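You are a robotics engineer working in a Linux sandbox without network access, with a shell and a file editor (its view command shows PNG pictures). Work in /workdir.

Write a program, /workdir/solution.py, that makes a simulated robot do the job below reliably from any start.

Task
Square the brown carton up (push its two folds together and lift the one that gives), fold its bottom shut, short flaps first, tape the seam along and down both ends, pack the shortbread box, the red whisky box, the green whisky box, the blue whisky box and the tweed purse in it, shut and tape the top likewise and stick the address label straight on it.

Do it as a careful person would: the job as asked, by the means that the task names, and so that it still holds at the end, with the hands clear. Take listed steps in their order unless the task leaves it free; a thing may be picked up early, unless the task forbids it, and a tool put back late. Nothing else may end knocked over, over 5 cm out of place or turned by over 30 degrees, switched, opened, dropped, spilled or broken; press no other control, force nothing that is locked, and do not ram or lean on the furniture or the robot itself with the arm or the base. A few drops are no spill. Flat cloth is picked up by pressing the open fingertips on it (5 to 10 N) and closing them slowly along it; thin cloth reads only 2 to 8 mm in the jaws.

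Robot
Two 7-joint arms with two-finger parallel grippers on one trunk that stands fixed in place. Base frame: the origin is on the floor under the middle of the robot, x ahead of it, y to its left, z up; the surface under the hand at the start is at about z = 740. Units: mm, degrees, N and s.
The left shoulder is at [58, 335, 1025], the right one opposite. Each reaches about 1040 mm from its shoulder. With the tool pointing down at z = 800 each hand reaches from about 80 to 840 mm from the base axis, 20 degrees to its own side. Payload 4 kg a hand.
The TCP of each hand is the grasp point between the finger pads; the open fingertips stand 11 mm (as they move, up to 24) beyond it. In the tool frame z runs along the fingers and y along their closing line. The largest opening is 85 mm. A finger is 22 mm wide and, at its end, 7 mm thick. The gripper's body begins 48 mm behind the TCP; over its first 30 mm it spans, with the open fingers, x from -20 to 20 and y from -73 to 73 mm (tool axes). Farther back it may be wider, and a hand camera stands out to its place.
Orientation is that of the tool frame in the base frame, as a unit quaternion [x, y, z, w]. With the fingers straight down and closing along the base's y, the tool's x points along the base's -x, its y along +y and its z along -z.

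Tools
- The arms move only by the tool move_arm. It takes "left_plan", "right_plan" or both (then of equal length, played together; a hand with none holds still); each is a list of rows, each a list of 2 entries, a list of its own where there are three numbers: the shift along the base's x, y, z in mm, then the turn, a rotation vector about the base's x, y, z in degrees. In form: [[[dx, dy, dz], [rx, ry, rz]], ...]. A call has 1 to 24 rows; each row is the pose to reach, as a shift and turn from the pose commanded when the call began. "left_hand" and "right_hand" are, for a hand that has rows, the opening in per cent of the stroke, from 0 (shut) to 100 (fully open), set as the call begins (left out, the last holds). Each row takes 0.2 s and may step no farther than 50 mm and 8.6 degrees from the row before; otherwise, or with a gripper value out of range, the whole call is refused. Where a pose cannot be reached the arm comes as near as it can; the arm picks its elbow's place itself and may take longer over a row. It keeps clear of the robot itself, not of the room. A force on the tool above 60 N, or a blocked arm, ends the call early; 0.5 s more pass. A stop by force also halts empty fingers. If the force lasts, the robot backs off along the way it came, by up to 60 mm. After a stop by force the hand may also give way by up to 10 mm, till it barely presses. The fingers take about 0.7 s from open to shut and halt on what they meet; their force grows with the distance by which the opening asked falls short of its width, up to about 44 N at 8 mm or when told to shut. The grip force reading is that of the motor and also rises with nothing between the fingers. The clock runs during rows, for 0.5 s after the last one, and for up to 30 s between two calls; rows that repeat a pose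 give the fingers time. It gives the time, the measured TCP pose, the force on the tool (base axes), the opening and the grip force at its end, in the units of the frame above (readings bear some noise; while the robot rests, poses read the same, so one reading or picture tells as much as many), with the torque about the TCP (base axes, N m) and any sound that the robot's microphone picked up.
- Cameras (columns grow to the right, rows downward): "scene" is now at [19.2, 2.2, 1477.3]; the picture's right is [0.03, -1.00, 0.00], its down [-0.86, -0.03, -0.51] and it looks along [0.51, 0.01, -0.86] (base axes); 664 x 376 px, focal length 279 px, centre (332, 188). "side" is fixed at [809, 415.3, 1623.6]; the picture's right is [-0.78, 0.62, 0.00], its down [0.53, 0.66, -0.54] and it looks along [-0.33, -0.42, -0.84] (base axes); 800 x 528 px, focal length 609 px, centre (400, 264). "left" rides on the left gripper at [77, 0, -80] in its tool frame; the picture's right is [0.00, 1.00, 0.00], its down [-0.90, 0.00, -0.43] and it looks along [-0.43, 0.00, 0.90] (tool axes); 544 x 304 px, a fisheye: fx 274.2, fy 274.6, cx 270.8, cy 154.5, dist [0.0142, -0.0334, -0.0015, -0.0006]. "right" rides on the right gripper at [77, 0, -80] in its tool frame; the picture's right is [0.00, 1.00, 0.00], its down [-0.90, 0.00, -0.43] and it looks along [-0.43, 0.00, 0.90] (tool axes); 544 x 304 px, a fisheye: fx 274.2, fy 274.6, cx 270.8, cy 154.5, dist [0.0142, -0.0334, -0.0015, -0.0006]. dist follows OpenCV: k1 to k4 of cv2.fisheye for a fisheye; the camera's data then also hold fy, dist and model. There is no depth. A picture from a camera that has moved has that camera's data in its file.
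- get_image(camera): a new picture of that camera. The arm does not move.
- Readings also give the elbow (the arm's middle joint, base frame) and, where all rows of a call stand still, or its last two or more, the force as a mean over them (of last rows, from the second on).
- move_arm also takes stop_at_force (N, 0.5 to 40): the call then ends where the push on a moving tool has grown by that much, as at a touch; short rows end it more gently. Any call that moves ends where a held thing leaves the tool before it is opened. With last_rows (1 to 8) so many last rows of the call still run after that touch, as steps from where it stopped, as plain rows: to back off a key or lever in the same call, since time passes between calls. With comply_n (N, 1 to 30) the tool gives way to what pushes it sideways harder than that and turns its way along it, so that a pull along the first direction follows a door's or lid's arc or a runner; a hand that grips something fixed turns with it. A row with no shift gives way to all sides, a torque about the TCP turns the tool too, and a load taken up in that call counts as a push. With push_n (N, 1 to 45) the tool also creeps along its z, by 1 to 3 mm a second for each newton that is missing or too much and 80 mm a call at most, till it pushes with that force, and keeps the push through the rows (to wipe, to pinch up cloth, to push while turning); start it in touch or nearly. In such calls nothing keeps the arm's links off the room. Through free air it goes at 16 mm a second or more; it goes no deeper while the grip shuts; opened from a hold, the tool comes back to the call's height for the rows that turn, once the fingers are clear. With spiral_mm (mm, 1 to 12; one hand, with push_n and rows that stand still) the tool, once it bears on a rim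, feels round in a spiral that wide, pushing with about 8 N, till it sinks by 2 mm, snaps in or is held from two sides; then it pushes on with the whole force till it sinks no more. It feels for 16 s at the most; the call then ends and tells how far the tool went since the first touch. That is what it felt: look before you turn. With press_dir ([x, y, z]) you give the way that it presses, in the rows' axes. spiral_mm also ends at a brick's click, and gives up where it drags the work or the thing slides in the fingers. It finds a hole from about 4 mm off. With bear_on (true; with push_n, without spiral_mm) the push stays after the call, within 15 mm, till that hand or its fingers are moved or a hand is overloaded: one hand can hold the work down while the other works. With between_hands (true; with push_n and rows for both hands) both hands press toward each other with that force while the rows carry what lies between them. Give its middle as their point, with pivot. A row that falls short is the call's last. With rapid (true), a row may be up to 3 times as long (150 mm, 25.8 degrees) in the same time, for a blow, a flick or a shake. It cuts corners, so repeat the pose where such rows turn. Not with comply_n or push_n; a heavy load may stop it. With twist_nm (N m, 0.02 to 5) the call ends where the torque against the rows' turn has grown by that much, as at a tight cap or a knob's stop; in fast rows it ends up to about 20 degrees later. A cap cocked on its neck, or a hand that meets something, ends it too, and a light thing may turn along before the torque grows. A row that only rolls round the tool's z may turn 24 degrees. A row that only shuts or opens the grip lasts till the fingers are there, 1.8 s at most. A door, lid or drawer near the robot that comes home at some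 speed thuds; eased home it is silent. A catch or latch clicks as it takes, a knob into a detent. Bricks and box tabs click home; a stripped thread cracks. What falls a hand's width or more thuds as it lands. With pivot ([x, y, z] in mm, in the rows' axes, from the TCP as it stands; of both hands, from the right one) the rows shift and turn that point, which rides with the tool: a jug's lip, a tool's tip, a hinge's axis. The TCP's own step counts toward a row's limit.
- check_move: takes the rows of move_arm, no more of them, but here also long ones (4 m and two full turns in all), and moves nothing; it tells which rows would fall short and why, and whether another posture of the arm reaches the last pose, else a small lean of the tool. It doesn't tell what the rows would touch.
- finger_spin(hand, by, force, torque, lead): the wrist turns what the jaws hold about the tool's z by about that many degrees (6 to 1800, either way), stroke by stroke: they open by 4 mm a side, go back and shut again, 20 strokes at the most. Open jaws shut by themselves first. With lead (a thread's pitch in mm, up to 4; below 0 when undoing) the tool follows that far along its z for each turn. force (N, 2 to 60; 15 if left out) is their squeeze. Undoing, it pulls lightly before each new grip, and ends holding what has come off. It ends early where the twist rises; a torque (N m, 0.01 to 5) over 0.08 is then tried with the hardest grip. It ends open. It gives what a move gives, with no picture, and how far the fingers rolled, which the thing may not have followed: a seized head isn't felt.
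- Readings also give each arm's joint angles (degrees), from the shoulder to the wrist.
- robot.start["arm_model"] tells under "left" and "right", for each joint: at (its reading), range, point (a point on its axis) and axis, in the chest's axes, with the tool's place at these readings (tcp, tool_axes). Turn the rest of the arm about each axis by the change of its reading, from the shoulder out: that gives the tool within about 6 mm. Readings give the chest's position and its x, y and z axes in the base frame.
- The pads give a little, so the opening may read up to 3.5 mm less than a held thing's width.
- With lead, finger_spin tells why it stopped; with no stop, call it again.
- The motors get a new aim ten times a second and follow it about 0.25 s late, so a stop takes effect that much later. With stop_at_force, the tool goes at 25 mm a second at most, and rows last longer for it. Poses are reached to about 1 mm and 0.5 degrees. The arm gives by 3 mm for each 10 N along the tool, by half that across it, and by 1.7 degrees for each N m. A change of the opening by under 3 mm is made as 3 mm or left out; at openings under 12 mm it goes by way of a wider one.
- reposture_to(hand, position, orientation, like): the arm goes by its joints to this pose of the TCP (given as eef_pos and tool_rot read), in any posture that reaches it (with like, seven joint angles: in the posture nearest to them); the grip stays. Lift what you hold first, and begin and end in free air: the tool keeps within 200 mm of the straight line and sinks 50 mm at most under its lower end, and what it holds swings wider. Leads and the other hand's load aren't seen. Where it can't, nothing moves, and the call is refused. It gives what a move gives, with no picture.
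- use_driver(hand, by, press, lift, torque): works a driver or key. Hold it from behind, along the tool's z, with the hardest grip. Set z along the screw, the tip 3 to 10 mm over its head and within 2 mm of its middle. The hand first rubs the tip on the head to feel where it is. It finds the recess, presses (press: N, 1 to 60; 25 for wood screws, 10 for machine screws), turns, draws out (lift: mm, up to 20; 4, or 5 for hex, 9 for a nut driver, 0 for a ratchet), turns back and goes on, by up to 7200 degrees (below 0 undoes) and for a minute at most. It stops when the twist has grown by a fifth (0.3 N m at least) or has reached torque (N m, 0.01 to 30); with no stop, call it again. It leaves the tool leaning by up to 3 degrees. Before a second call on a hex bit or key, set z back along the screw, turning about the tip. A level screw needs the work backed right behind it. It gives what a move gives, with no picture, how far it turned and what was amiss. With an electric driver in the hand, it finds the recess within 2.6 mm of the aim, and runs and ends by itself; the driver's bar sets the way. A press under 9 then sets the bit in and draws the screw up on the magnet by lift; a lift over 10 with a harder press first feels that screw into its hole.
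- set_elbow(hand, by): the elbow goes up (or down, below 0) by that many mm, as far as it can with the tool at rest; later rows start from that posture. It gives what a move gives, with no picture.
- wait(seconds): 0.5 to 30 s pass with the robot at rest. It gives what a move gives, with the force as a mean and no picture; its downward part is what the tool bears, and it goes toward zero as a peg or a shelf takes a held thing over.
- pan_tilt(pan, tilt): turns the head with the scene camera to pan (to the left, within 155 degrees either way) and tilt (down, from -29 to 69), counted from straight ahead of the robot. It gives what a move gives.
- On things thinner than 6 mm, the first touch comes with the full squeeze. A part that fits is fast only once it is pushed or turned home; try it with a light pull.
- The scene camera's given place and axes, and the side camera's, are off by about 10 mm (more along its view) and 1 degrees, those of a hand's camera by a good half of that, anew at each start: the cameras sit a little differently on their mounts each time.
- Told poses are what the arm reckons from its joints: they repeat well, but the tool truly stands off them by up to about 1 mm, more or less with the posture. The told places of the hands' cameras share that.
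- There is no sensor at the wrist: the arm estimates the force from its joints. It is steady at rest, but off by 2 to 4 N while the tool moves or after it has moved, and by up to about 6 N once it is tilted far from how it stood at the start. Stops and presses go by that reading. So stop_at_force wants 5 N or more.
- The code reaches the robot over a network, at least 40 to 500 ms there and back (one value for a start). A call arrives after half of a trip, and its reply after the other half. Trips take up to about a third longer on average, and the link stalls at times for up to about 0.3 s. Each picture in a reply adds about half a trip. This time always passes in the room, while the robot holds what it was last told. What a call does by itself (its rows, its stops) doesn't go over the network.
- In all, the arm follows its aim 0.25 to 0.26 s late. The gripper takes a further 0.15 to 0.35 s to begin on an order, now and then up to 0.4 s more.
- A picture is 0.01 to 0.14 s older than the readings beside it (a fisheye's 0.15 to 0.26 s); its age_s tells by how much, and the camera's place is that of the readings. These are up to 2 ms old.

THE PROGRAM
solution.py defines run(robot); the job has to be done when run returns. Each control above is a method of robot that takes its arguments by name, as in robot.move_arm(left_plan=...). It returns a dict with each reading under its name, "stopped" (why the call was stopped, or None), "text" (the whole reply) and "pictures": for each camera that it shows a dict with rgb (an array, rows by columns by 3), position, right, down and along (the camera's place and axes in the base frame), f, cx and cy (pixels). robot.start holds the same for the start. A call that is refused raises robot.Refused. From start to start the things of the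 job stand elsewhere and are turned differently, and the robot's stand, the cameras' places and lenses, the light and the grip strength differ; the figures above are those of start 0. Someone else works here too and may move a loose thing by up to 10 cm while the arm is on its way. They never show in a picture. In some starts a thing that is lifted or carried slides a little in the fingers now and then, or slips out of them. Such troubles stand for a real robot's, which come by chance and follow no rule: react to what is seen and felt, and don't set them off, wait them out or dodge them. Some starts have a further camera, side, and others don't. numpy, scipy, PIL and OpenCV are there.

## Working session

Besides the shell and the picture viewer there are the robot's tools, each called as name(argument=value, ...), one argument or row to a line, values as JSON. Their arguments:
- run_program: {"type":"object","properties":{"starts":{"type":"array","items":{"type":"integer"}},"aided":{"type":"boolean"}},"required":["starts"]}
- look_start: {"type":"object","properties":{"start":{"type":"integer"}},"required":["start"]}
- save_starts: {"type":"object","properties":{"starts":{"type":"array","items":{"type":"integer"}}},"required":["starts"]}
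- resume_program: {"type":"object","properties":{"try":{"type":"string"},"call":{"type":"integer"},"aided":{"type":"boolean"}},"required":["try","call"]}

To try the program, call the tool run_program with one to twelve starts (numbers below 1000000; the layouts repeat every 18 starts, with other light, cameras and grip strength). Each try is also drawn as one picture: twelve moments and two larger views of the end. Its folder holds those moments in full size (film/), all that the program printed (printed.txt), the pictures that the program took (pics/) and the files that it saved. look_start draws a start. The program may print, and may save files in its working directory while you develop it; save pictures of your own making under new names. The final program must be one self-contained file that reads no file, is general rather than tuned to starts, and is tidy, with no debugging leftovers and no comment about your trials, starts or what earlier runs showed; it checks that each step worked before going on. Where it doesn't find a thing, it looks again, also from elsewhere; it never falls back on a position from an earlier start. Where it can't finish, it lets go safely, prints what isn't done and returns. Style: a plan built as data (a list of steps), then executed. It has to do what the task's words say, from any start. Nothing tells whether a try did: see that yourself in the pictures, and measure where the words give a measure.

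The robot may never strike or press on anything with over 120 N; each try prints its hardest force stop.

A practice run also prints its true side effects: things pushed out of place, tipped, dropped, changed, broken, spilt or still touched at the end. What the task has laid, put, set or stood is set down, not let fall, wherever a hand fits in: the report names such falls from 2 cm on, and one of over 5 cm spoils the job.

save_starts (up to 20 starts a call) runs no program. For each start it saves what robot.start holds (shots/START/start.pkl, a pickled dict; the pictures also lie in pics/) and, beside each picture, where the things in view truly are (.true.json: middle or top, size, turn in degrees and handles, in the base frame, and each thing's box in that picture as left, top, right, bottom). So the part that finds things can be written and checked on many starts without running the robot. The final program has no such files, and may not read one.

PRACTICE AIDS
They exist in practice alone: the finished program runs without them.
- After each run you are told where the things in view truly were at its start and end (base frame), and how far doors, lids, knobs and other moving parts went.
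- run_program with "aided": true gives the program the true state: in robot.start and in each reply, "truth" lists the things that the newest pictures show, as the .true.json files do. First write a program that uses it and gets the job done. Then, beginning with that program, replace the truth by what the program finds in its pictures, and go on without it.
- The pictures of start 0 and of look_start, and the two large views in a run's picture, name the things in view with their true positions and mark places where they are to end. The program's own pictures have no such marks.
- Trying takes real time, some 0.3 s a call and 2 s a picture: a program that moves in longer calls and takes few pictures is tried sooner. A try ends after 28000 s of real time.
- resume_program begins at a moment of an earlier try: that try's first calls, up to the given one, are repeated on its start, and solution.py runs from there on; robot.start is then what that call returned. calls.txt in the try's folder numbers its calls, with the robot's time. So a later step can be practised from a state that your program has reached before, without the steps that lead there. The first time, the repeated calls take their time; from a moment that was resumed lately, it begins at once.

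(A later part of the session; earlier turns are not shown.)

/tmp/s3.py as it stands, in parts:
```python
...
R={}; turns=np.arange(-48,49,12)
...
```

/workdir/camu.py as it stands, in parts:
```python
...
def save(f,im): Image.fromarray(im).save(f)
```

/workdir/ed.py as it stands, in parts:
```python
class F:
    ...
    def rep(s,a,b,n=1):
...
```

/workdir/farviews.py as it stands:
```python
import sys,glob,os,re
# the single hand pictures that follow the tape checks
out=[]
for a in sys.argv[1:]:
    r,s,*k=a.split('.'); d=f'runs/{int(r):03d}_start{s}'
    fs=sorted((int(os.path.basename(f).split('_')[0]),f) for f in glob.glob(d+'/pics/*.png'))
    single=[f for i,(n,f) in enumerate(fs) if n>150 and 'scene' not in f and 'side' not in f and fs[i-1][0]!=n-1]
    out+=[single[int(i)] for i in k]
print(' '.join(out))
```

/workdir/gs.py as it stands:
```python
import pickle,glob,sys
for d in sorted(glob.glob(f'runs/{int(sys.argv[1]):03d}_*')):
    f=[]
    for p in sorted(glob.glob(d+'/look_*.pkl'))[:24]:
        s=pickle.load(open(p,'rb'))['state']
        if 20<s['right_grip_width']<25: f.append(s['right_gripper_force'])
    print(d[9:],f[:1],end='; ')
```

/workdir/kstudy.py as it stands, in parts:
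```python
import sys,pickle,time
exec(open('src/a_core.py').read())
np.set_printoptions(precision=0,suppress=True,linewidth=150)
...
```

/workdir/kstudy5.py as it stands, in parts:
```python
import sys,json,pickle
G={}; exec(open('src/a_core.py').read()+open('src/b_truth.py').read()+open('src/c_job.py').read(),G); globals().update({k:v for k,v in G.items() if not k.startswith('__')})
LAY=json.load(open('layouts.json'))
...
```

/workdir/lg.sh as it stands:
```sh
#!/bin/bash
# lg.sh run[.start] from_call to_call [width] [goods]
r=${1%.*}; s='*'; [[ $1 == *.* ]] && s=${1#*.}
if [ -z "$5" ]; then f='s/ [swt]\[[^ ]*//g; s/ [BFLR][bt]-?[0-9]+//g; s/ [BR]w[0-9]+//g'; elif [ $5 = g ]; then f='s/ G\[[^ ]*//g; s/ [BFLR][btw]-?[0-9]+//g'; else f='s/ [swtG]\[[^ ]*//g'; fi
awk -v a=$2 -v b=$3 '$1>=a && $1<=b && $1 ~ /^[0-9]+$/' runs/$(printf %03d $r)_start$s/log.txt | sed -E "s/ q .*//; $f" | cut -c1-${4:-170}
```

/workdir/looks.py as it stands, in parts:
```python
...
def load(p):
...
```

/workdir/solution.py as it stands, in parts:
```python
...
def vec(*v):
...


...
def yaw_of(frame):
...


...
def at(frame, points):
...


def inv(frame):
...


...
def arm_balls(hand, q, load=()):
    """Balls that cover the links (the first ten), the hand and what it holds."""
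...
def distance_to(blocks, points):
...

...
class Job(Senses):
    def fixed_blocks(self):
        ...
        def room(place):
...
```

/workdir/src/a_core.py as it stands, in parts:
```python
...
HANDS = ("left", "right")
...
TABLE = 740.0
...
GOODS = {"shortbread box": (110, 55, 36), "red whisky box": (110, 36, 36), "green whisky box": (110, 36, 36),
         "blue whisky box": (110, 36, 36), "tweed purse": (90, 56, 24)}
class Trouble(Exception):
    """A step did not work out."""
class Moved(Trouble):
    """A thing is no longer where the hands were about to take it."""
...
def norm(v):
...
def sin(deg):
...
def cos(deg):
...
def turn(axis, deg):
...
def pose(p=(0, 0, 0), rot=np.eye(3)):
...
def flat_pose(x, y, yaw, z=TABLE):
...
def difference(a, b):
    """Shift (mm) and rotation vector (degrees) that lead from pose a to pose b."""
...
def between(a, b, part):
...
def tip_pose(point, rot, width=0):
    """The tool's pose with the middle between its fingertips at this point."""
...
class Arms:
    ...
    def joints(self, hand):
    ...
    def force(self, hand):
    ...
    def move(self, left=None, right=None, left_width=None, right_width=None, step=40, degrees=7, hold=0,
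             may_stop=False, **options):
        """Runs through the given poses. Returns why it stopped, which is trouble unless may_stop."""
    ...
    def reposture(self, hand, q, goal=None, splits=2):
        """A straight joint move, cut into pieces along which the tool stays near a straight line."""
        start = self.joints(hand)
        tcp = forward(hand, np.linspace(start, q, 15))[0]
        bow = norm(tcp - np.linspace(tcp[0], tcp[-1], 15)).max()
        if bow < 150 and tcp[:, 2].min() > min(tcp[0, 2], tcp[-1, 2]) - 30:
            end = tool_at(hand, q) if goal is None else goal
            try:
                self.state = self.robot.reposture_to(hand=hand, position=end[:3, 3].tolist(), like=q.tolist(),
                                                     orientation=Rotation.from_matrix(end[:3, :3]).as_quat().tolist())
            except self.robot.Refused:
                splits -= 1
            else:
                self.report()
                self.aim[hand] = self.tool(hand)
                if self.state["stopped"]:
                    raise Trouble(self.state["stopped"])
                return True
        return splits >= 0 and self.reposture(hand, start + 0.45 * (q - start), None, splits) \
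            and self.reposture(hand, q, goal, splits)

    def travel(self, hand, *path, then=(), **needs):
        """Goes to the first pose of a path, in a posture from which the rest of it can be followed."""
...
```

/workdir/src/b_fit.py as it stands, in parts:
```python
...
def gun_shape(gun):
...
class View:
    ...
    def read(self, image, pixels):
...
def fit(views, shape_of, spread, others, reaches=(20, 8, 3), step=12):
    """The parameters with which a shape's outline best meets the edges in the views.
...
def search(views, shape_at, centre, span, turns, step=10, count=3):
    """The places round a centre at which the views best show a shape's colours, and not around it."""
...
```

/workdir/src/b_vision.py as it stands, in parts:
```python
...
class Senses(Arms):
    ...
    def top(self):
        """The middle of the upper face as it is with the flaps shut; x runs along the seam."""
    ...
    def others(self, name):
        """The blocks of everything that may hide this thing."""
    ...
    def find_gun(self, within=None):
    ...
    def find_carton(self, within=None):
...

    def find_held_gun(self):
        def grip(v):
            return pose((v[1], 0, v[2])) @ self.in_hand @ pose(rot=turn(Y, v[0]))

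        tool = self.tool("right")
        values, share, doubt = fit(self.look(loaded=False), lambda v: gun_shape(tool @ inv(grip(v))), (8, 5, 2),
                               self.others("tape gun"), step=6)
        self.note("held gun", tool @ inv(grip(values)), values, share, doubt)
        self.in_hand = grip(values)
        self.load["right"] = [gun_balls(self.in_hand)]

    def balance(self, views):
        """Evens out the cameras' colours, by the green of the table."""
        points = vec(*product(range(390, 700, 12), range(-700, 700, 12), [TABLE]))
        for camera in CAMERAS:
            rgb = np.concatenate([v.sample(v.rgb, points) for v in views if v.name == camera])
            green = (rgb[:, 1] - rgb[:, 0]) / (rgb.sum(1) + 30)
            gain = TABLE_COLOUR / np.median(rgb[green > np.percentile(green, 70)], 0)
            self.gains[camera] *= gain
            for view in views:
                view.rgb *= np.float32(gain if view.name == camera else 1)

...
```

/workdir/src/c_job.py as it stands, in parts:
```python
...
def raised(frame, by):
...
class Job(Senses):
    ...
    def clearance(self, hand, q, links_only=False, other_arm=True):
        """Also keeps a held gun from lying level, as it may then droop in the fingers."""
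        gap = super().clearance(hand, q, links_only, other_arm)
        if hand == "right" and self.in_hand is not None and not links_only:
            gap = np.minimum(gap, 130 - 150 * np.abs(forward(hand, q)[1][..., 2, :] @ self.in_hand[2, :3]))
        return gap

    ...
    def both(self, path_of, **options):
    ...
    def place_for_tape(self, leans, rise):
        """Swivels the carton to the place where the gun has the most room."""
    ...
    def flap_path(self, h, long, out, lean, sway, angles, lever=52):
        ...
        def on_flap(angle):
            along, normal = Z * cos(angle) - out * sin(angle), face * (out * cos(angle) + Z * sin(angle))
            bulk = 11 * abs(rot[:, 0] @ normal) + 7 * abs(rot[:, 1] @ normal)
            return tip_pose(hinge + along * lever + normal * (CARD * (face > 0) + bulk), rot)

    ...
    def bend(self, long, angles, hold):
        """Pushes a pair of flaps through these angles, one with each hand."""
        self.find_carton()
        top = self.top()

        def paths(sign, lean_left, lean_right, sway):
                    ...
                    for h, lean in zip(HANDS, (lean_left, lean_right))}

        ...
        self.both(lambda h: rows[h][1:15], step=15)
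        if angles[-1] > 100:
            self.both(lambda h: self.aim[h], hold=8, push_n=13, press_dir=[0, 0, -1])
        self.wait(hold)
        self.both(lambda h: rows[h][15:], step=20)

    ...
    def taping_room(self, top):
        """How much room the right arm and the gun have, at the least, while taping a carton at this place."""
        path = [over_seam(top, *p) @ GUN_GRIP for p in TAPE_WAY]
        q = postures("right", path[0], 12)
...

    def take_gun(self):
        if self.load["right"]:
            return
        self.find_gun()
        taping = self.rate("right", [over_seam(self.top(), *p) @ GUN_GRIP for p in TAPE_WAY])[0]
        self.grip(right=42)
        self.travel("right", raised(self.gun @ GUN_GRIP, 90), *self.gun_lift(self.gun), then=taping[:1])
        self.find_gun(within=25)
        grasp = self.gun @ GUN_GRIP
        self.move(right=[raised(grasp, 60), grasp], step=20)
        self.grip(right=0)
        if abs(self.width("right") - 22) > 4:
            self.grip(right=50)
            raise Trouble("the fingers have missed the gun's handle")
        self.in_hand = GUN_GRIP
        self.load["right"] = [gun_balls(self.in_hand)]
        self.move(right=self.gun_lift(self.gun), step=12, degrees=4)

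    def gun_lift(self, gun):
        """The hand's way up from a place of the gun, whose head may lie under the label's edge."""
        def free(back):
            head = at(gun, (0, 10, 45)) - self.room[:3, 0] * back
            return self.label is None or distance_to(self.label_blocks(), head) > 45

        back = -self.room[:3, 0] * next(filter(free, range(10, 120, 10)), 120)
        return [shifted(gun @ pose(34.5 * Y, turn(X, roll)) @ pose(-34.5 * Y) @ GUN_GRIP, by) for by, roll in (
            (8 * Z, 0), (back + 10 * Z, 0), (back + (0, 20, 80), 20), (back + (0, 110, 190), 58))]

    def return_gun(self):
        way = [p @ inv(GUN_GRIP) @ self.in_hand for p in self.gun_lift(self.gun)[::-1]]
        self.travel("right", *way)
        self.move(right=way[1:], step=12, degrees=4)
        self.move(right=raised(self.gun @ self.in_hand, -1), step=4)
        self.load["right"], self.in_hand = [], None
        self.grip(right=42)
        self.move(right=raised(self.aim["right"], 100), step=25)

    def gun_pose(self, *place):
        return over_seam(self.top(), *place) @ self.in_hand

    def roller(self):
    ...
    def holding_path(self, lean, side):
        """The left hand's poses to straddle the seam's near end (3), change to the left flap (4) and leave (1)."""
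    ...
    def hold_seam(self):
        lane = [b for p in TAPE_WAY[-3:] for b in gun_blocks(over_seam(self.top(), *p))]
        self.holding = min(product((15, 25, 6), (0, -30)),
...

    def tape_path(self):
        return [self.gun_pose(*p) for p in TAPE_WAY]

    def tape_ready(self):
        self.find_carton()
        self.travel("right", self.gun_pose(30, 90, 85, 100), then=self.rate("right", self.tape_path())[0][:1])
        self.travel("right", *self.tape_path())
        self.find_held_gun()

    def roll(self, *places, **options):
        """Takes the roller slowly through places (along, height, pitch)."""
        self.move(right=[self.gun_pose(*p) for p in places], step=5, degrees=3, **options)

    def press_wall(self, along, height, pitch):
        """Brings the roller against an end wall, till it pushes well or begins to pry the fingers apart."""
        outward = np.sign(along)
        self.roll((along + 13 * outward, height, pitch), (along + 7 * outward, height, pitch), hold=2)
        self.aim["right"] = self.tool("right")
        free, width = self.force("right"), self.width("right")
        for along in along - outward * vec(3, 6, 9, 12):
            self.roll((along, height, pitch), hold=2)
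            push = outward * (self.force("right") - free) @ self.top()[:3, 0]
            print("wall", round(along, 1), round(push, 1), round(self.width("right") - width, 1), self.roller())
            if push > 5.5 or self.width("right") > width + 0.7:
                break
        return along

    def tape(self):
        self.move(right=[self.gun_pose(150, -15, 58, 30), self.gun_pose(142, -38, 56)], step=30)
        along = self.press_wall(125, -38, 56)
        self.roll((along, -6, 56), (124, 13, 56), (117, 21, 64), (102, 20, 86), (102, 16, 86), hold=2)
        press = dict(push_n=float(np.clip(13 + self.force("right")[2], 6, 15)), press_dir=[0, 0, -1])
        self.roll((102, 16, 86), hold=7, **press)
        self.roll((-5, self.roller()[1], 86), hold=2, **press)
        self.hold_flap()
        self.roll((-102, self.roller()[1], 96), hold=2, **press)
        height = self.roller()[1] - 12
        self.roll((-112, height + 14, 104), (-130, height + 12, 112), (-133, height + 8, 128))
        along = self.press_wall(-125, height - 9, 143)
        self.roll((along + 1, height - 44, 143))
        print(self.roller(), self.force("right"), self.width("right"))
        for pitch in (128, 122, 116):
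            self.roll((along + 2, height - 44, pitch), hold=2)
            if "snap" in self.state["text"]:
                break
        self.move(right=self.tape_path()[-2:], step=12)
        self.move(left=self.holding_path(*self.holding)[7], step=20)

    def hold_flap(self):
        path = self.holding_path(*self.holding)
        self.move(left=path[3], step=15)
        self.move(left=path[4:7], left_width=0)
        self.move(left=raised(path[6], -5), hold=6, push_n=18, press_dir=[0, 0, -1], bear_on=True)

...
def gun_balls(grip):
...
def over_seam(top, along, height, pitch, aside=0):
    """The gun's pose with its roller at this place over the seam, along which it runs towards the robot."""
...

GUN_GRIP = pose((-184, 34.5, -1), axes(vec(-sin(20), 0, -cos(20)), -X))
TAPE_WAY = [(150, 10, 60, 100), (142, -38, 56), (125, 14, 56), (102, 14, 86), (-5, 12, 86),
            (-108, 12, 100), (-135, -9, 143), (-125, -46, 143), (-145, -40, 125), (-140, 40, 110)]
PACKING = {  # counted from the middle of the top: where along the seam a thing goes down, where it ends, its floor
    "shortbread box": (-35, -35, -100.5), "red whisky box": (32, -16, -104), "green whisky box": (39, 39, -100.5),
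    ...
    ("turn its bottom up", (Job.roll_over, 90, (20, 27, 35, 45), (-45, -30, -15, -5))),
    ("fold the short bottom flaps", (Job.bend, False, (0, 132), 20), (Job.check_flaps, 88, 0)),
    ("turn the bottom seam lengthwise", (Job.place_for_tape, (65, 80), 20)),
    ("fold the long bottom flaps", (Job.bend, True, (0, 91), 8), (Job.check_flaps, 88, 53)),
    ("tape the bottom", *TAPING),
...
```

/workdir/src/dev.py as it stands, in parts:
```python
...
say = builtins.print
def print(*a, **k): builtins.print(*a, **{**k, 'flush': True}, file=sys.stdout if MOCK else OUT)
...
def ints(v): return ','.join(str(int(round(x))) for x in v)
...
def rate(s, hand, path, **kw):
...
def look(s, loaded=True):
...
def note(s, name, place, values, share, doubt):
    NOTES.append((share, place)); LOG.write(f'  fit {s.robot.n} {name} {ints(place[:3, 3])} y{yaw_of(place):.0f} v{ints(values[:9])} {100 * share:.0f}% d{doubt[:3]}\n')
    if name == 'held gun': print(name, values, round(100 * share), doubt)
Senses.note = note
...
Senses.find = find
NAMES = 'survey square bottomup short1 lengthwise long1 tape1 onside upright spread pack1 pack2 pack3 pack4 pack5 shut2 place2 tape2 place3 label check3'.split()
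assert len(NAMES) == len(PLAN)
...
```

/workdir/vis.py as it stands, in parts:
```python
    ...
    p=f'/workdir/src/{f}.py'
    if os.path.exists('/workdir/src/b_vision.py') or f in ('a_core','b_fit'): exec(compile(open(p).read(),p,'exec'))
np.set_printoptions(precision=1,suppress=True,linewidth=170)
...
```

```bash
cd /workdir && cat > walls.py <<'E'
import sys,glob,re,numpy as np
for a in sys.argv[1:]:
  r,_,s=a.partition('.')
  for d in sorted(glob.glob(f'runs/{int(r):03d}_start{s or "*"}')):
    T=open(d+'/log.txt').read()
    for blk in re.findall(r'-- tape \d+\n(.*?)(?=\n--|\Z)',T,re.S):
        rows=[]
        for l in blk.split('\n'):
            m=re.match(r'(\d+) l\S+ F\S+ w\S+ r(\S+) F(\S+) w(\d+)',l); C=re.search(r' C\[(\S+?)\]y(-?\d+)',l); G=re.search(r' G\[(\S+?)\]y(-?\d+)t(\d+)',l)
            if not m: continue
            p=np.array(eval(m[2]));F=np.array(eval(m[3]))
            if C: yaw=(int(C[2])+90)%180-90; ax=np.array([np.cos(np.radians(yaw)),np.sin(np.radians(yaw)),0]); ay=np.cross([0,0,1],ax); c=np.array(eval(C[1]))
            off=abs((np.array(eval(G[1]))-c)@ay)-76.5 if G else 99
            rows.append((int(m[1]),F@ax,int(m[4]),l.count('rip'),'snap' in l,off,int(G[3]) if G else 0))
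        f=lambda R:' '.join(f"{x[1]:.0f}{'+'*(x[2]-22)}{'r'*x[3]}{'S'*x[4]}" for x in R)
        k=[i for i,x in enumerate(rows) if x[3]>=3]
        if not k: k=[8,14]
        print(d[5:],rows[0][0],'far',f(rows[1:k[0]-2]),f'(o{rows[3][5]:.0f} t{rows[3][6]})','| near',f(rows[k[-1]+3:-2]),f'(o{rows[-6][5]:.0f} t{rows[-6][6]})')
E
python walls.py 61 62
```

```text
061_start0 213 far 3 6 10r 2r (o1 t90) | near 4 -0 -3r -5 -4r -7S (o-2 t90)
061_start0 535 far 5 6 8r 10 13r 4r (o1 t90) | near 2 1 -4r -7 -7r -8+S (o-1 t89)
062_start1 208 far 2 3 6r 7 0r (o1 t90) | near 1 0 -4 -4r -7 -7r -8S (o-1 t91)
062_start1 548 far 1 4 5r 8 1rr (o-7 t90) | near -0 -0 -4 -5r -7 -7r -6S (o2 t90)
062_start3 204 far -1 3 4r 7 0r (o2 t91) | near -1 -2 -4 -7r -8 -9r -9S (o-2 t90)
062_start3 537 far -2 2 7r -2r (o-2 t91) | near -1 -2 -6 -6r -8 -7r -8+S (o-0 t90)
062_start3 617 far -1 2r 4r 8+ -1rr (o-3 t92) | near -0 -0 1rr -0r -0 -1 -2 -6r -7 -8 -8+r -8+S (o-1 t91)
062_start3 698 far -0 4r 8 -0rr (o-3 t91) | near -1 -0 1rr 1r -0 -0 -1 -6 -7r -8r -8+S (o1 t90)
062_start3 777 far -1 3r 7r -1r (o-0 t90) | near -1 -2 -5r -7 -9 -9r -8+S (o3 t89)
062_start5 207 far -4 -2 -1r -1 2+ -6r (o1 t88) | near -4 -7 -9 -9 -11+ -7+ -8++S (o4 t89)
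062_start5 291 far -5 -2 1r -0+ -6r (o-1 t91) | near -2 -7 -10+ -8+r -9++S (o2 t90)
062_start5 372 far -4 -1 0r -1+ -4r (o-0 t91) | near -5 -6 -9 -9+r -7+ -9++rS (o1 t90)
062_start5 455 far -4 -1 1r 0+ -3r (o2 t90) | near -3 -7 -10 -9+ -7+ -9++rS (o-3 t90)
062_start6 227 far 0 2 5r 6 0r (o1 t90) | near 1 -2 -4 -5 -5+r -6++ -3++r -4++S (o-2 t90)
062_start6 576 far 1 4r 6r 6 1r (o-3 t91) | near 0 -2 -3 -4r -5+ -4+ -4++r -6++rS (o2 t90)
062_start7 217 far -1 2r 4r -1rr (o-0 t89) | near -1 -3 -7 -7r -8+ -6+r -8++S (o0 t89)
062_start7 553 far -3 0r 2 2+r -2rr (o-6 t93) | near -2 -2 -4 -6r -6+ -5+ -5++S (o-6 t91)
062_start8 216 far -1 2 3+r -1r (o-0 t91) | near -1 0 (o-3 t90)
```

```bash
cd /workdir && cat droop.py | head -30; t() { ./lg.sh $1 $2 $3 400 | sed -E 's/ l[-0-9,]+ F[-0-9,]+ w[0-9]+//; s/ C\[[^ ]*//; s/ Lw[0-9]+//' | cut -c1-${4:-130}; }; t 62.7 598 622; echo; t 62.8 184 206
```

```text
# droop.py rundir : gun angle in the hand at each logged move
import sys,re,os
d=os.path.abspath(sys.argv[1]); os.chdir('/tmp')
G={}; exec(open('/workdir/solution.py').read(),G); globals().update(G); print=say
out=[]
for l in open(d+'/log.txt'):
    m=re.search(r'^(\d+) .* r(\S+) F\S+ w(2\d|3\d) .*G\[(\S+)\]y(\S+?)t(\S+) .* q \S+ (\S+)',l)
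    if not m or int(m[3])>32: continue
    T=tool_at('right',vec(*map(float,m[7].split(',')))); T[:3,3]=vec(*map(float,m[2].split(',')))
    def err(p):
        g=T@inv(pose((p[1],34.5,p[2]),axes(vec(-sin(p[0]),0,-cos(p[0])),-X)))
        return np.r_[at(g,(-142,51,0))-vec(*map(float,m[4].split(','))),2*(np.degrees(np.arccos(g[2,2]))-float(m[6])),2*wrap(yaw_of(g)-float(m[5]))*norm(g[:2,0])]
    r=optimize.least_squares(err,[10,-180,0]); out.append(f"{m[1]}:{ints(r.x)}")
print(' '.join(out))
600 r330,-400,1080 F-1,2,1 w42 
601 r396,-362,890 F-2,1,0 w42 G[492,-398,769]y-4t0 
602 r448,-412,858 F-1,2,0 w42 G[492,-398,769]y-4t0 
606 r448,-413,768 F-2,1,0 w42 G[492,-398,769]y-4t0 
607 r448,-413,768 F-1,0,-2 w22 G[492,-398,769]y-3t0 
608 r438,-302,959 F-2,1,-4 w22 G[486,-281,965]y13t60 
612 r566,-246,958 F-2,3,-5 w22 G[613,-245,982]y-15t45 
613 r717,-422,907 F-3,2,-6 w22 G[725,-367,911]y66t37 
614 r742,-436,1000 F-3,2,-4 w22 G[720,-413,955]y115t63 
615 r619,-91,1028 F-2,2,2 w0 G[608,-51,789]y-158t90 ['stopped (right hand): the held thing left the tool']
616 r620,-92,1028 F-3,2,1 w0 G[608,-51,789]y-158t90 
617 r620,-92,1028 F-3,2,1 w0 G[608,-51,789]y-158t90 
621 r620,-92,1028 F-3,2,1 w0 G[608,-51,789]y-158t90 
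622 r738,-221,1023 F-3,1,0 w0 G[608,-51,789]y-158t90 

184 r753,-66,890 F-1,1,1 w42 
185 r620,-102,869 F-1,0,0 w42 G[557,-229,769]y-8t0 
186 r512,-239,858 F0,0,0 w42 G[557,-229,769]y-8t0 
190 r513,-239,768 F-2,2,1 w42 G[558,-229,769]y-8t0 
191 r513,-239,768 F-2,2,3 w22 G[558,-228,769]y-9t0 
192 r504,-128,958 F-2,1,-3 w22 G[552,-107,962]y9t59 
196 r530,-69,1281 F-1,2,-5 w22 G[558,-39,1248]y64t120 
197 r577,-42,1189 F-1,2,-4 w22 G[589,-20,1143]y107t110 
198 r556,-81,1206 F-1,3,-4 w22 G[568,-49,1166]y98t122 
199 r644,-116,1061 F-1,2,-5 w22 G[668,-101,1018]y57t104 
200 r708,-81,1058 F-2,0,-5 w22 G[718,-64,1011]y119t105 
201 r769,-31,1071 F-2,3,-4 w22 G[759,-11,1024]y148t107 
205 r768,-32,1071 F-2,2,-4 w22 G[759,-11,1025]y148t107 
206 r768,-32,1071 F0,1,-4 w22 G[759,-11,1025]y148t107 
```

```bash
cd /workdir && for s in 7 8 5 6 2; do echo "S$s: $(python droop.py runs/062_start$s | python -c "
import sys
last=None;o=[]
for t in sys.stdin.read().split():
    n,v=t.split(':'); n=int(n); v=list(map(int,v.split(',')))
    if last is None or n-pn>12: o.append('|'+t); last=v
    elif max(abs(a-b) for a,b in zip(v,last))>=3: o.append(t); last=v
    pn=n
print(' '.join(o))")"; done; grep -E "^(19[2-9]|20[01]) " runs/062_start8/log.txt | sed 's/.* q [^ ]* //' | tr '\n' ' '; echo; grep -E "reposture" runs/062_start8/calls.txt | awk '$1>218 && $1<240' | cut -c1-60
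```

```text
S7: |192:20,-185,-1 199:17,-187,-1 244:14,-188,0 245:17,-188,0 |530:20,-185,-1 531:4,-190,8 580:5,-193,8 581:8,-192,10 |607:20,-185,-1 608:3,-192,2 613:-5,-194,1
S8: |191:20,-185,-1 192:0,-191,5 258:3,-193,9 259:1,-193,5
S5: |184:20,-186,-1 215:18,-189,-2 235:14,-191,1 |263:20,-186,-1 272:17,-188,-1 299:20,-188,-2 |345:20,-186,-1 373:17,-187,-2 380:20,-188,-2 399:17,-189,0 |429:20,-186,-1 456:17,-187,-2 462:20,-188,-1 481:16,-189,0 482:20,-189,0
S6: |194:20,-185,-1 204:16,-189,-2 250:17,-192,0 |541:19,-186,0 559:16,-187,1 605:13,-190,2 608:17,-189,1 |655:-51,-235,-297 656:-90,-211,42 660:-90,-206,33 661:-90,-124,-103
S2: |186:19,-186,-1 187:-32,-203,-7 194:-7,-196,0 218:-28,-199,-1 220:19,-184,5
-1,43,9,91,122,-87,38 -24,49,-41,90,92,-92,-32 -18,52,-31,89,92,-86,-49 -22,58,-36,90,93,-95,-43 -22,65,-25,78,100,-88,-34 -15,70,-25,64,96,-85,-58 -8,76,-23,48,91,-82,-87 
238 516.8 s reposture_to
239 520.6 s reposture_to
```

```bash
cd /workdir
P=runs/062_start7/pics; ls $P | grep png | awk -F_ '$1>=636 && $1<=700' | sed 's/.png//' | tr '\n' ' '; grep -E "^6(1[2-5]) " runs/062_start7/log.txt | sed 's/.* q [^ ]* //' | tr '\n' ' '
```

```text
636_left 637_right 641_scene 642_left 643_right 650_scene 651_left 652_right 658_scene 660_scene 661_left 662_right 664_scene 666_scene 667_left 668_right 670_right 673_scene 675_scene 676_left 677_right 681_right 684_scene 686_scene 687_left 688_right 690_right 693_scene 694_left 695_right 698_scene 700_scene -24,28,-13,107,-55,47,-135 -24,37,-15,98,-29,9,-76 -23,31,-10,105,44,-17,-73 -18,52,-17,97,92,-76,-48 
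```

```bash
cd /workdir && P=runs/062_start7/pics; python - <<'E'
from PIL import Image
P='/workdir/runs/062_start7/pics/'
a=Image.open(P+'660_scene.png').crop((250,90,500,270)).resize((500,360),Image.LANCZOS)
b=Image.open(P+'643_right.png').crop((150,60,400,304)).resize((369,360),Image.LANCZOS)
c=Image.open(P+'670_right.png').resize((544,304))
W=Image.new('RGB',(1413,360)); W.paste(a,(0,0)); W.paste(b,(500,0)); W.paste(c,(869,0)); W.save('/workdir/v/a.png')
E
```

```text
(no output)
```

View /workdir/v/a.png

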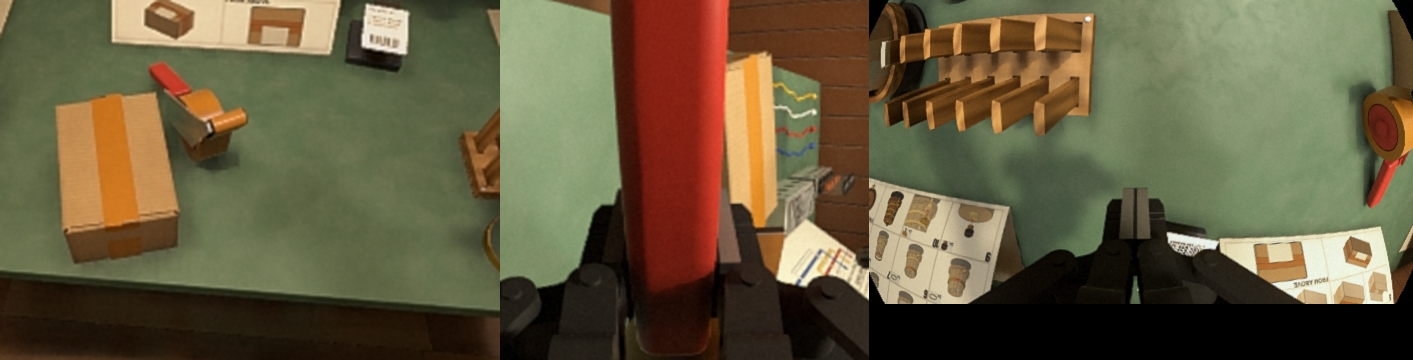

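```bash
cd /workdir; ./lg.sh 62.4 128 138 150 f | sed -E 's/ w0//g; s/ [BF]b-?[0-9]+//g; s/ [BFLR]t-?[0-9]+//g; s/ [BLR]w[0-9]+//g'; echo; grep -E "^(54[2-7]) " runs/062_start6/log.txt | sed -E 's/ [swt]\[[^ ]*//g; s/ [BFLR][btw]-?[0-9]+//g' | cut -c1-260; for s in 1 2 3 5 6 7 8; do grep -A12 -m1 -- "-- place_for_tape" runs/062_start$s/log.txt | grep -oE "[LR]b[0-9]+" | sort -u | tr '\n' ' '; echo -n '| '; done
```

```text
128 l428,278,1032 F4,0,-2 r744,-325,1021 F3,3,2 C[346,126,866]y-92t90 Lb0 
129 l428,278,1032 F4,0,-2 r786,-254,1080 F3,2,0 C[346,126,866]y-92t90 Lb0 Rb-0 
130 l428,278,1032 F3,0,-3 r419,-27,1029 F2,2,2 C[346,126,866]y-92t90 Lb0 Rb-0 
134 l427,196,910 F3,-2,1 r421,54,910 F2,1,6 C[346,119,866]y-92t90 Lb136 Rb121 
135 l426,197,889 F3,-3,2 r420,53,895 F1,3,6 C[346,119,866]y-92t90 Lb152 Rb133 
137 l426,198,1043 F4,0,-4 r422,51,1043 F2,1,3 C[347,120,866]y-91t90 Lb93 Rb80 

542 l439,166,844 F-1,0,0 w85 r462,-250,959 F0,0,-7 w22 C[448,110,792]y12t90 G[502,-229,972]y16t57  q -22,41,-23,115,-42,42,111 -15,50,-3,75,-33,105,-136
546 l439,166,844 F0,0,2 w85 r644,-95,932 F-1,1,-6 w22 C[448,110,792]y12t90 G[656,-77,974]y20t63  q -22,41,-23,115,-42,42,111 -14,48,-26,81,-38,50,-112
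547 l438,166,844 F0,0,2 w85 r653,-68,963 F0,1,-5 w22 C[448,110,792]y12t90 G[654,-36,998]y57t48 ['the right wrist leant on something, up to 46 N', 'stopped (right hand): the arm was blocked'] q -22,41,-23,115,-42,42,111 2,50,-17,56,-20,73,-120
Lb88 Rb85 | Lb85 Rb87 | Lb87 Rb86 | Lb85 Rb89 | Lb87 Rb86 | Lb86 Rb87 | Lb90 Rb85 | 
```

```bash
cd /workdir && ls runs/062_start8/pics | grep png | awk -F_ '$1>=205 && $1<=240' | sed 's/.png//' | tr '\n' ' '; python - <<'E'
from PIL import Image
import glob,numpy as np
P='/workdir/runs/061_start0/pics/'
a=Image.open(P+'220_right.png').crop((150,60,400,304)).resize((410,400),Image.LANCZOS)
b=Image.open(P+'226_left.png')
c=Image.open('/workdir/start0/pics/000_side.png')
print(c.size)
W=Image.new('RGB',(954,400)); W.paste(a,(0,0)); W.paste(b,(410,0)); W.save('/workdir/v/a.png')
E
```

```text
205_left 206_right 207_scene 208_left 209_right 215_scene 216_left 217_right 221_scene 222_left 223_right 231_scene 232_left 233_right 237_scene 238_left 239_right (800, 528)
```

```bash
cd /workdir && cat > env.py <<'E'
# exec this: the dev build's names, and jb(run,start,step) = a Job from a saved state
import os,pickle,glob,json
_d=os.getcwd(); os.chdir('/tmp'); exec(open('/workdir/solution.py').read()); os.chdir(_d); print=say; LOG=open('/dev/null','w')
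def jb(run,start,step):
    j=Job.__new__(Job); j.__dict__.update(pickle.load(open(f'/workdir/runs/{run:03d}_start{start}/st_{step}.pkl','rb'))); j.random=np.random.default_rng(0); return j
LAY=json.load(open('/workdir/layouts.json'))
E
python - <<'E'
exec(open('env.py').read())
j=jb(62,6,'tape2'); R=np.array(LAY['6']['room']); print(j.room[:2,3],yaw_of(j.room),R[:2,3])
for q in ((-14,48,-26,81,-38,50,-112),(2,50,-17,56,-20,73,-120)):
    c,r=arm_balls('right',vec(*q)); print(at(inv(R),c[[3,7,8,9]]).round().tolist(), (distance_to(j.fixed_blocks(),c)-r).min())
for s in (1,2,3,4,5,7,8): j=jb(62,s,'square'); R=np.array(LAY[str(s)]['room']); print(s,(j.room-R)[:2,3],round(yaw_of(j.room)-yaw_of(R),1),end='; ')
E
grep -n "reposture" runs/062_start6/calls.txt | awk -F'[: ]' '$2>=585 && $2<=597' | cut -c1-200; grep -E -A3 "^547 " runs/062_start6/log.txt | tail -2 | cut -c1-100;  grep -E -B3 "^547 " runs/062_start6/log.txt | cut -c1-60
```

```text
[311.4 -29.9] 0.14723365755971868 [309.9 -45.1]
[[53.0, -361.0, 567.0], [253.0, -298.0, 427.0], [303.0, -283.0, 392.0], [309.0, -242.0, 355.0]] 38.38394565835321
[[72.0, -274.0, 555.0], [306.0, -205.0, 493.0], [364.0, -187.0, 478.0], [361.0, -158.0, 431.0]] -50.26417759868377
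1 [-0.7  9.5] -0.2; 2 [-0.9 -6.3] -0.1; 3 [2.3 6.5] 0.3; 4 [  1.1 -10.2] -0.0; 5 [ 0.9 -2.3] 0.1; 7 [ 0.1 10.5] -0.2; 8 [1.7 1.9] 0.0; 549 l438,166,1000 F0,1,-1 w85 r649,-69,963 F-1,1,-6 w22 Bt52 Bw92 C[448,110,792]y12t90 Ft52 G[650,-3
-- take_gun 549
  rate right 46
  rate right 1
546 l439,166,844 F0,0,2 w85 r644,-95,932 F-1,1,-6 w22 Bt52 C
547 l438,166,844 F0,0,2 w85 r653,-68,963 F0,1,-5 w22 Bt52 C[
```

View /workdir/v/a.png

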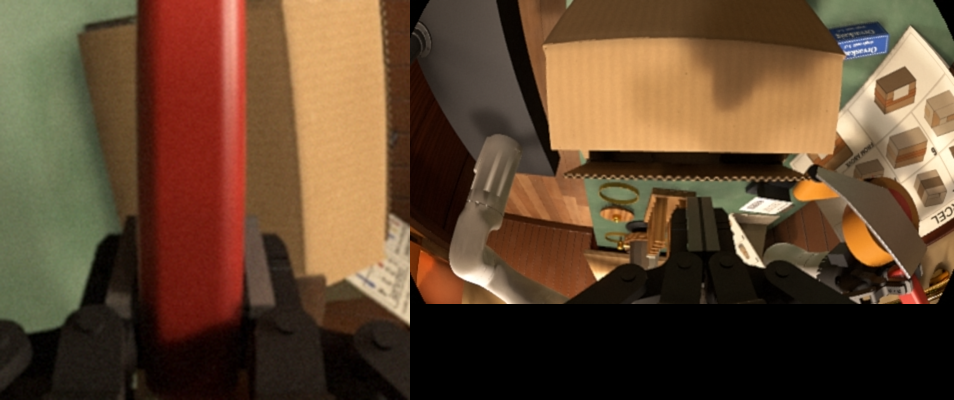

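```bash
cd /workdir && cat >> env.py <<'E'
def lj(k,packed=False):
    s=Job.__new__(Job); lay=LAY[str(k)]; s.room=np.array(lay['room']); get=lambda n:[t for t in lay['truth'] if t['name']==n]
    s.state=pickle.load(open(f'/workdir/shots/{k}/start.pkl','rb')); s.load={h:[] for h in HANDS}; s.in_hand=s.carton=None; s.flaps=np.zeros((2,2)); s.corner=90; s.random=np.random.default_rng(0)
    g=get("red tape gun"); g=flat_pose(*g[0]["centre"][:2],g[0]["yaw"]) if g else s.room@pose((225,-290,0)); s.gun=np.array(lay['gun']) if 'gun' in lay else g@pose((142,-51,29))
    l=get("address label")[0]; s.label=flat_pose(*l["centre"][:2],l["yaw"]+90,815); w=sorted(get("whisky box"),key=lambda t:t.get("colour",0))
    s.things={} if packed else {n:flat_pose(*t["centre"][:2],t["yaw"],t["centre"][2]) for n,t in zip(GOODS,get("shortbread box")+w+get("tweed purse"))}
    return s
E
cat > k9.py <<'E'
exec(open('env.py').read()); import sys
print=lambda *a,**k:OUTS.append(a)
Job.find_carton=lambda s:None; Job.swivel_to=lambda *a:None
for pitch in map(int,sys.argv[1:]):
    TAPE_WAY[6]=(-135,-9,pitch); TAPE_WAY[7]=(-125,-46,pitch)
    for packed in (0,1):
        OUTS=[]
        for k in range(18):
            j=lj(k,packed); j.carton=flat_pose(450,0,0,TABLE+50.5+75*(1-packed)); j.place_for_tape(0,0)
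        say(pitch,packed,[o[2] for o in OUTS])
E
export OMP_NUM_THREADS=1; (python k9.py 143 150 > /tmp/a.txt & python k9.py 157 164 > /tmp/b.txt; wait); cat /tmp/a.txt /tmp/b.txt; python - <<'E'
exec(open('env.py').read())
for k in range(18): j=lj(k); g=inv(j.room)@j.gun; l=inv(j.room)@j.label; print(k,ints([*g[:2,3],yaw_of(g)]),ints(l[:2,3]),end='; ')
E
```

```text
143 0 [1, 1, 21, 22, 18, 3, 20, 13, 15, 23, 1, 18, 14, 16, 23, 6, 19, 11]
143 1 [12, 19, 8, 25, 21, 19, 24, 22, 22, 20, 4, 22, 17, 18, 18, 20, 21, 15]
150 0 [0, 0, 20, 19, 18, 3, 17, 13, 12, 22, -3, 18, 14, 7, 22, 5, 18, 8]
150 1 [9, 18, 8, 24, 19, 19, 23, 22, 21, 20, 3, 20, 15, 17, 18, 20, 21, 14]
157 0 [0, -3, 20, 17, 16, 1, 15, 13, 9, 21, -3, 12, 9, 7, 21, 2, 18, 8]
157 1 [9, 17, 6, 23, 19, 18, 22, 20, 21, 20, 1, 20, 14, 15, 18, 20, 19, 13]
164 0 [0, -4, 19, 16, 14, 0, 14, 13, 8, 21, -12, 11, 8, 7, 19, 2, 17, 7]
164 1 [8, 16, 13, 23, 19, 18, 20, 15, 20, 20, -12, 20, 14, 13, 18, 19, 19, 9]
0 386,-358,-5 474,-304; 1 353,-334,0 433,-305; 2 367,-341,0 435,-303; 3 361,-333,0 440,-302; 4 367,-341,0 470,-315; 5 358,-334,0 437,-302; 6 367,-341,0 439,-297; 7 347,-351,0 494,-281; 8 367,-341,0 502,-290; 9 367,-341,0 442,-302; 10 356,-333,0 436,-304; 11 367,-341,0 435,-359; 12 367,-341,0 464,-300; 13 354,-334,0 433,-304; 14 367,-341,0 489,-311; 15 367,-341,0 489,-306; 16 367,-341,0 441,-301; 17 367,-341,0 441,-301; 
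```

```bash
cd /workdir && python - <<'E'
from ed import F
with F('src/c_job.py') as f:
    f.between('    def take_gun(self):','    def gun_pose(','''    def take_gun(self):
        if self.load["right"]:
            return
        self.find_gun()
        taping = self.rate("right", [over_seam(self.top(), *p) @ GUN_GRIP for p in tape_way(self.top())])[0]
        self.grip(right=42)
        self.travel("right", raised(self.gun @ GUN_GRIP, 90), *self.gun_lift(GUN_GRIP), then=taping[:1])
        self.find_gun(within=25)
        grasp = self.gun @ GUN_GRIP
        self.move(right=[raised(grasp, 60), grasp], step=20)
        self.grip(right=0)
        if abs(self.width("right") - 22) > 4:
            self.grip(right=50)
            raise Trouble("the fingers have missed the gun's handle")
        self.in_hand = GUN_GRIP
        self.load["right"] = [gun_balls(self.in_hand)]
        self.move(right=self.gun_lift(GUN_GRIP), step=14, degrees=5)

    def gun_lift(self, grip):
        """The hand's way up. Held level the gun would droop, so its head stays on the table till it hangs."""
        free = self.room @ flat_pose(min(300, (inv(self.room) @ self.label)[0, 3] - 135), -335, 0, 0)
        way = []
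        for part in np.linspace(0, 1, 6):
            gun = between(self.gun, free, min(1, 1.6 * part)) @ pose(rot=turn(X, 68 * part) @ turn(Z, -55 * part))
            gun[2, 3] = TABLE + 2 + 29 * cos(68 * part) + 12 * sin(68 * part)
            way.append(gun @ grip)
        return way + [free @ pose((-20, 50, 110), turn(X, 82) @ turn(Z, -75)) @ grip]

    def return_gun(self):
        way = self.gun_lift(self.in_hand)[::-1]
        self.travel("right", *way)
        self.move(right=way[1:], step=14, degrees=5)
        self.move(right=raised(way[-1], -3), step=2)
        self.load["right"], self.in_hand = [], None
        self.grip(right=42)
        self.move(right=raised(self.aim["right"], 100), step=25)

''')
    f.rep('path = [over_seam(top, *p) @ GUN_GRIP for p in TAPE_WAY]','path = [over_seam(top, *p) @ GUN_GRIP for p in tape_way(top)]')
    f.rep('for p in TAPE_WAY[-3:] for b','for p in tape_way(self.top())[-4:] for b')
    f.between('    def tape_path(self):','    def roll(self','''    def tape_path(self):
        return [self.gun_pose(*p) for p in tape_way(self.top())]

    def tape_ready(self):
        self.find_carton()
        self.travel("right", *self.tape_path())
        self.find_held_gun()
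        slide, droop = difference(GUN_GRIP, self.in_hand)
        if norm(slide) > 12 or norm(droop) > 8:
            self.return_gun()
            raise Moved("the gun has slid in the fingers")

''')
    f.between('    def press_wall(','    def hold_flap','''    def press_wall(self, along, height, pitch):
        """Brings the roller against an end wall, till it pushes well or begins to pry the fingers apart.

        Gives the place at which to end a stroke: a weak grip keeps up its push only while it gives way."""
        outward = np.sign(along)
        self.roll((along + 13 * outward, height, pitch), (along + 7 * outward, height, pitch), hold=2)
        self.aim["right"] = self.tool("right")
        free, width = self.force("right"), self.width("right")
        for along in along - outward * vec(3, 6, 9, 12):
            self.roll((along, height, pitch), hold=2)
            push = outward * (self.force("right") - free) @ self.top()[:3, 0]
            print("wall", round(along, 1), round(push, 1), round(self.width("right") - width, 1), self.roller())
            if push > 5.5 or self.width("right") > width + 0.7:
                break
        return along - outward * np.clip(7 - push, 0, 4)

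    def tape(self):
        self.find_held_gun()
        self.move(right=[self.tape_path()[1], self.gun_pose(150, -15, 58, 30), self.gun_pose(142, -38, 56)], step=25)
        along = self.press_wall(125, -38, 56)
        self.roll((along, -6, 56), (124, 13, 56), (117, 21, 64), (102, 20, 86), (102, 16, 86), hold=2)
        press = dict(push_n=float(np.clip(13 + self.force("right")[2], 6, 15)), press_dir=[0, 0, -1])
        self.roll((102, 16, 86), hold=7, **press)
        self.roll((-5, self.roller()[1], 86), hold=2, **press)
        self.hold_flap()
        self.roll((-102, self.roller()[1], 96), hold=2, **press)
        height = self.roller()[1] - 12
        self.roll((-112, height + 14, 104), (-130, height + 12, 115), (-134, height + 8, 140))
        along = self.press_wall(-125, height - 9, 160)
        self.roll((along, height - 44, 160))
        print(self.roller(), self.force("right"), self.width("right"))
        for pitch in (130, 123, 116):
            self.roll((min(along + 1, -116), height - 44, pitch), hold=2)
            if "snap" in self.state["text"]:
                break
        self.move(right=self.tape_path()[-2:], step=12)
        self.move(left=self.holding_path(*self.holding)[7], step=20)

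''')
    f.between('TAPE_WAY = [','PACKING = {','')
    f.rep('''

GUN_GRIP =''','''

def tape_way(top):
    """The roller's places, roughly: beside the carton, up its far wall, along the seam, down the near wall and away."""
    return [(30, TABLE + 190 - top[2, 3], 85, 135), (150, 10, 60, 105), (142, -38, 56), (125, 14, 56), (102, 14, 86),
            (-5, 12, 86), (-108, 12, 100), (-135, -9, 160), (-125, -46, 160), (-145, -40, 125), (-140, 40, 110)]


GUN_GRIP =''')
    f.rep('130 - 150 * np.abs','115 - 150 * np.abs')
    f.rep('''        if angles[-1] > 100:
            self.both(lambda h: self.aim[h], hold=8, push_n=13, press_dir=[0, 0, -1])
''','')
    f.rep('''    ("fold the short bottom flaps", (Job.bend, False, (0, 132), 20), (Job.check_flaps, 88, 0)),
''','''    ("fold the short bottom flaps", (Job.bend, False, (0, 100), 1), (Job.check_flaps, 50, 0)),
    ("crease them", (Job.bend, False, (0, 152), 20), (Job.check_flaps, 89, 0)),
''')
    f.rep('(Job.check_flaps, 88, 53)','(Job.check_flaps, 89, 53)')
    f.rep('return tip_pose(hinge + along * lever + normal','return tip_pose(hinge + along * max(lever, angle / 2.4) + normal')
with F('src/b_vision.py') as f:
    f.between('    def find_held_gun(self):','    def balance','''    def find_held_gun(self):
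        def grip(v):
            return pose((v[1], 0, v[2])) @ self.in_hand @ pose(rot=turn(Y, v[0]))

        views, tool, fits = self.look(loaded=False), self.tool("right"), []
        for guess in vec((0, 0, 0), (-12, -6, 0), (0, -20, 0), (-25, -10, 0), (-45, -15, 0)):
            values, share, doubt = fit(views, lambda v: gun_shape(tool @ inv(grip(guess + v))), (8, 5, 2),
                                   self.others("tape gun"), step=6)
            self.note("held gun", tool @ inv(grip(guess + values)), guess + values, share, doubt)
            fits.append((share - 0.04 * guess.any(), grip(guess + values)))
            if share > 0.75:
                break
        self.in_hand = max(fits, key=lambda f: f[0])[1]
        self.load["right"] = [gun_balls(self.in_hand)]

''')
with F('src/a_core.py') as f:
    f.rep('''                    raise Trouble(self.state["stopped"])
                return True''','''                    raise Trouble(self.state["stopped"])
                if np.abs(self.joints(hand) - q).max() > 6: print("LIKE", self.robot.n, np.round(self.joints(hand) - q))
                return np.abs(self.joints(hand) - q).max() < 12''')
with F('src/dev.py') as f:
    f.rep('short1 lengthwise','short1 crease lengthwise')
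    f.rep("print(name, values, round(100 * share), doubt)","print('held', values, round(100 * share))")
E
python mk.py; python undef.py | grep undef; time ./mock2.sh 230
```

```text
undefined self top
undefined LOG report
undefined LOG rate
undefined LOG route
undefined LOG easiest
undefined LOG note
undefined LOG g
undefined LOG run
0 t=1193 cpu=35  tape1{Jr=1@366j5 roomr=1@457b2/17} pack5{rooml=-1@520b9/23} tape2{Jr=1@366j5 roomr=2@376b7/8}
1 t=1236 cpu=36  bottomup{roomr=12@228b7/8} tape1{Jr=-2@467j4 roomr=1@457b2/17} tape2{roomr=2@376b7/8}
2 t=1150 cpu=34  tape1{roomr=2@391b7/8} upright{roomr=8@228b7/8} pack5{rooml=-26@520b9/23} tape2{roomr=2@391b7/8}
3 t=1273 cpu=37  tape1{roomr=2@376b7/8} pack5{rooml=-5@520b4/23} tape2{roomr=2@376b7/8}
4 t=1230 cpu=37  square{roomr=0@115b1/8} tape1{roomr=2@376b7/8} upright{roomr=8@228b7/8} pack1{rooml=-8@520b4/23} tape2{roomr=2@376b7/8}
5 t=1216 cpu=37  bottomup{Jr=2@228j4} tape1{Jr=1@467j4 roomr=-3@457b1/26} upright{Jr=-1@228j4 roomr=11@228b7/8} spread{Jr=-1@297j4} tape2{roomr=2@376b7/8}
6 t=1155 cpu=36  tape1{roomr=2@376b8/4} pack5{rooml=-41@520b9/23} tape2{roomr=2@376b8/4}
7 t=1317 cpu=39  tape1{roomr=1@391b8/4} tape2{roomr=1@391b8/4} label{roomr=-4@587b9/22}
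8 t=1225 cpu=37  tape1{roomr=2@376b7/8} pack1{roomr=12@520b1/8} pack5{rooml=-6@515b4/13} tape2{roomr=2@376b7/8} label{roomr=-3@587b9/22}
9 t=1163 cpu=36  tape1{roomr=2@376b7/8} upright{roomr=11@228b7/8} pack1{rooml=10@520b9/22} tape2{roomr=2@376b7/8}
10 t=1223 cpu=34  tape1{Jr=0@467j4 roomr=-2@467b10/15} pack5{rooml=-4@520b9/22} tape2{Jr=5@467j4 roomr=-2@467b10/15}
11 t=1204 cpu=37  tape1{roomr=2@376b7/8} upright{roomr=6@228b7/9} tape2{roomr=2@376b7/8} label{roomr=-6@561b7/16}
12 t=1197 cpu=37  tape1{roomr=2@376b7/8} upright{roomr=11@228b7/8} pack5{rooml=-1@520b9/23} tape2{roomr=2@376b7/8}
13 t=1141 cpu=36  tape1{Jr=4@376j6 roomr=2@376b7/8} upright{roomr=12@228b7/8} pack1{rooml=-14@514b4/10} pack2{Jl=5@514j4} tape2{Jr=4@376j6 roomr=2@376b7/8}
14 t=1205 cpu=36  tape1{roomr=2@391b7/8} upright{roomr=8@228b7/8} pack1{rooml=-4@515b9/12} pack5{rooml=-4@520b9/23} tape2{roomr=2@391b7/8} label{roomr=0@587b9/22}
15 t=1208 cpu=36  tape1{Jr=2@467j4 roomr=2@376b7/8} pack1{rooml=-11@520b4/23} tape2{Jr=4@376j6 roomr=2@376b7/8} label{roomr=0@587b9/22}
16 t=1201 cpu=35  tape1{roomr=2@376b7/8} upright{roomr=8@228b7/8} tape2{roomr=2@376b7/8}
17 t=1229 cpu=34  tape1{roomr=2@376b7/8} upright{Jr=3@228j4 roomr=8@228b7/8} spread{Jr=3@297j4} pack5{rooml=-17@520b9/23} tape2{roomr=2@376b7/8}
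real	5m31.049s
user	10m47.139s
sys	0m3.314s
```

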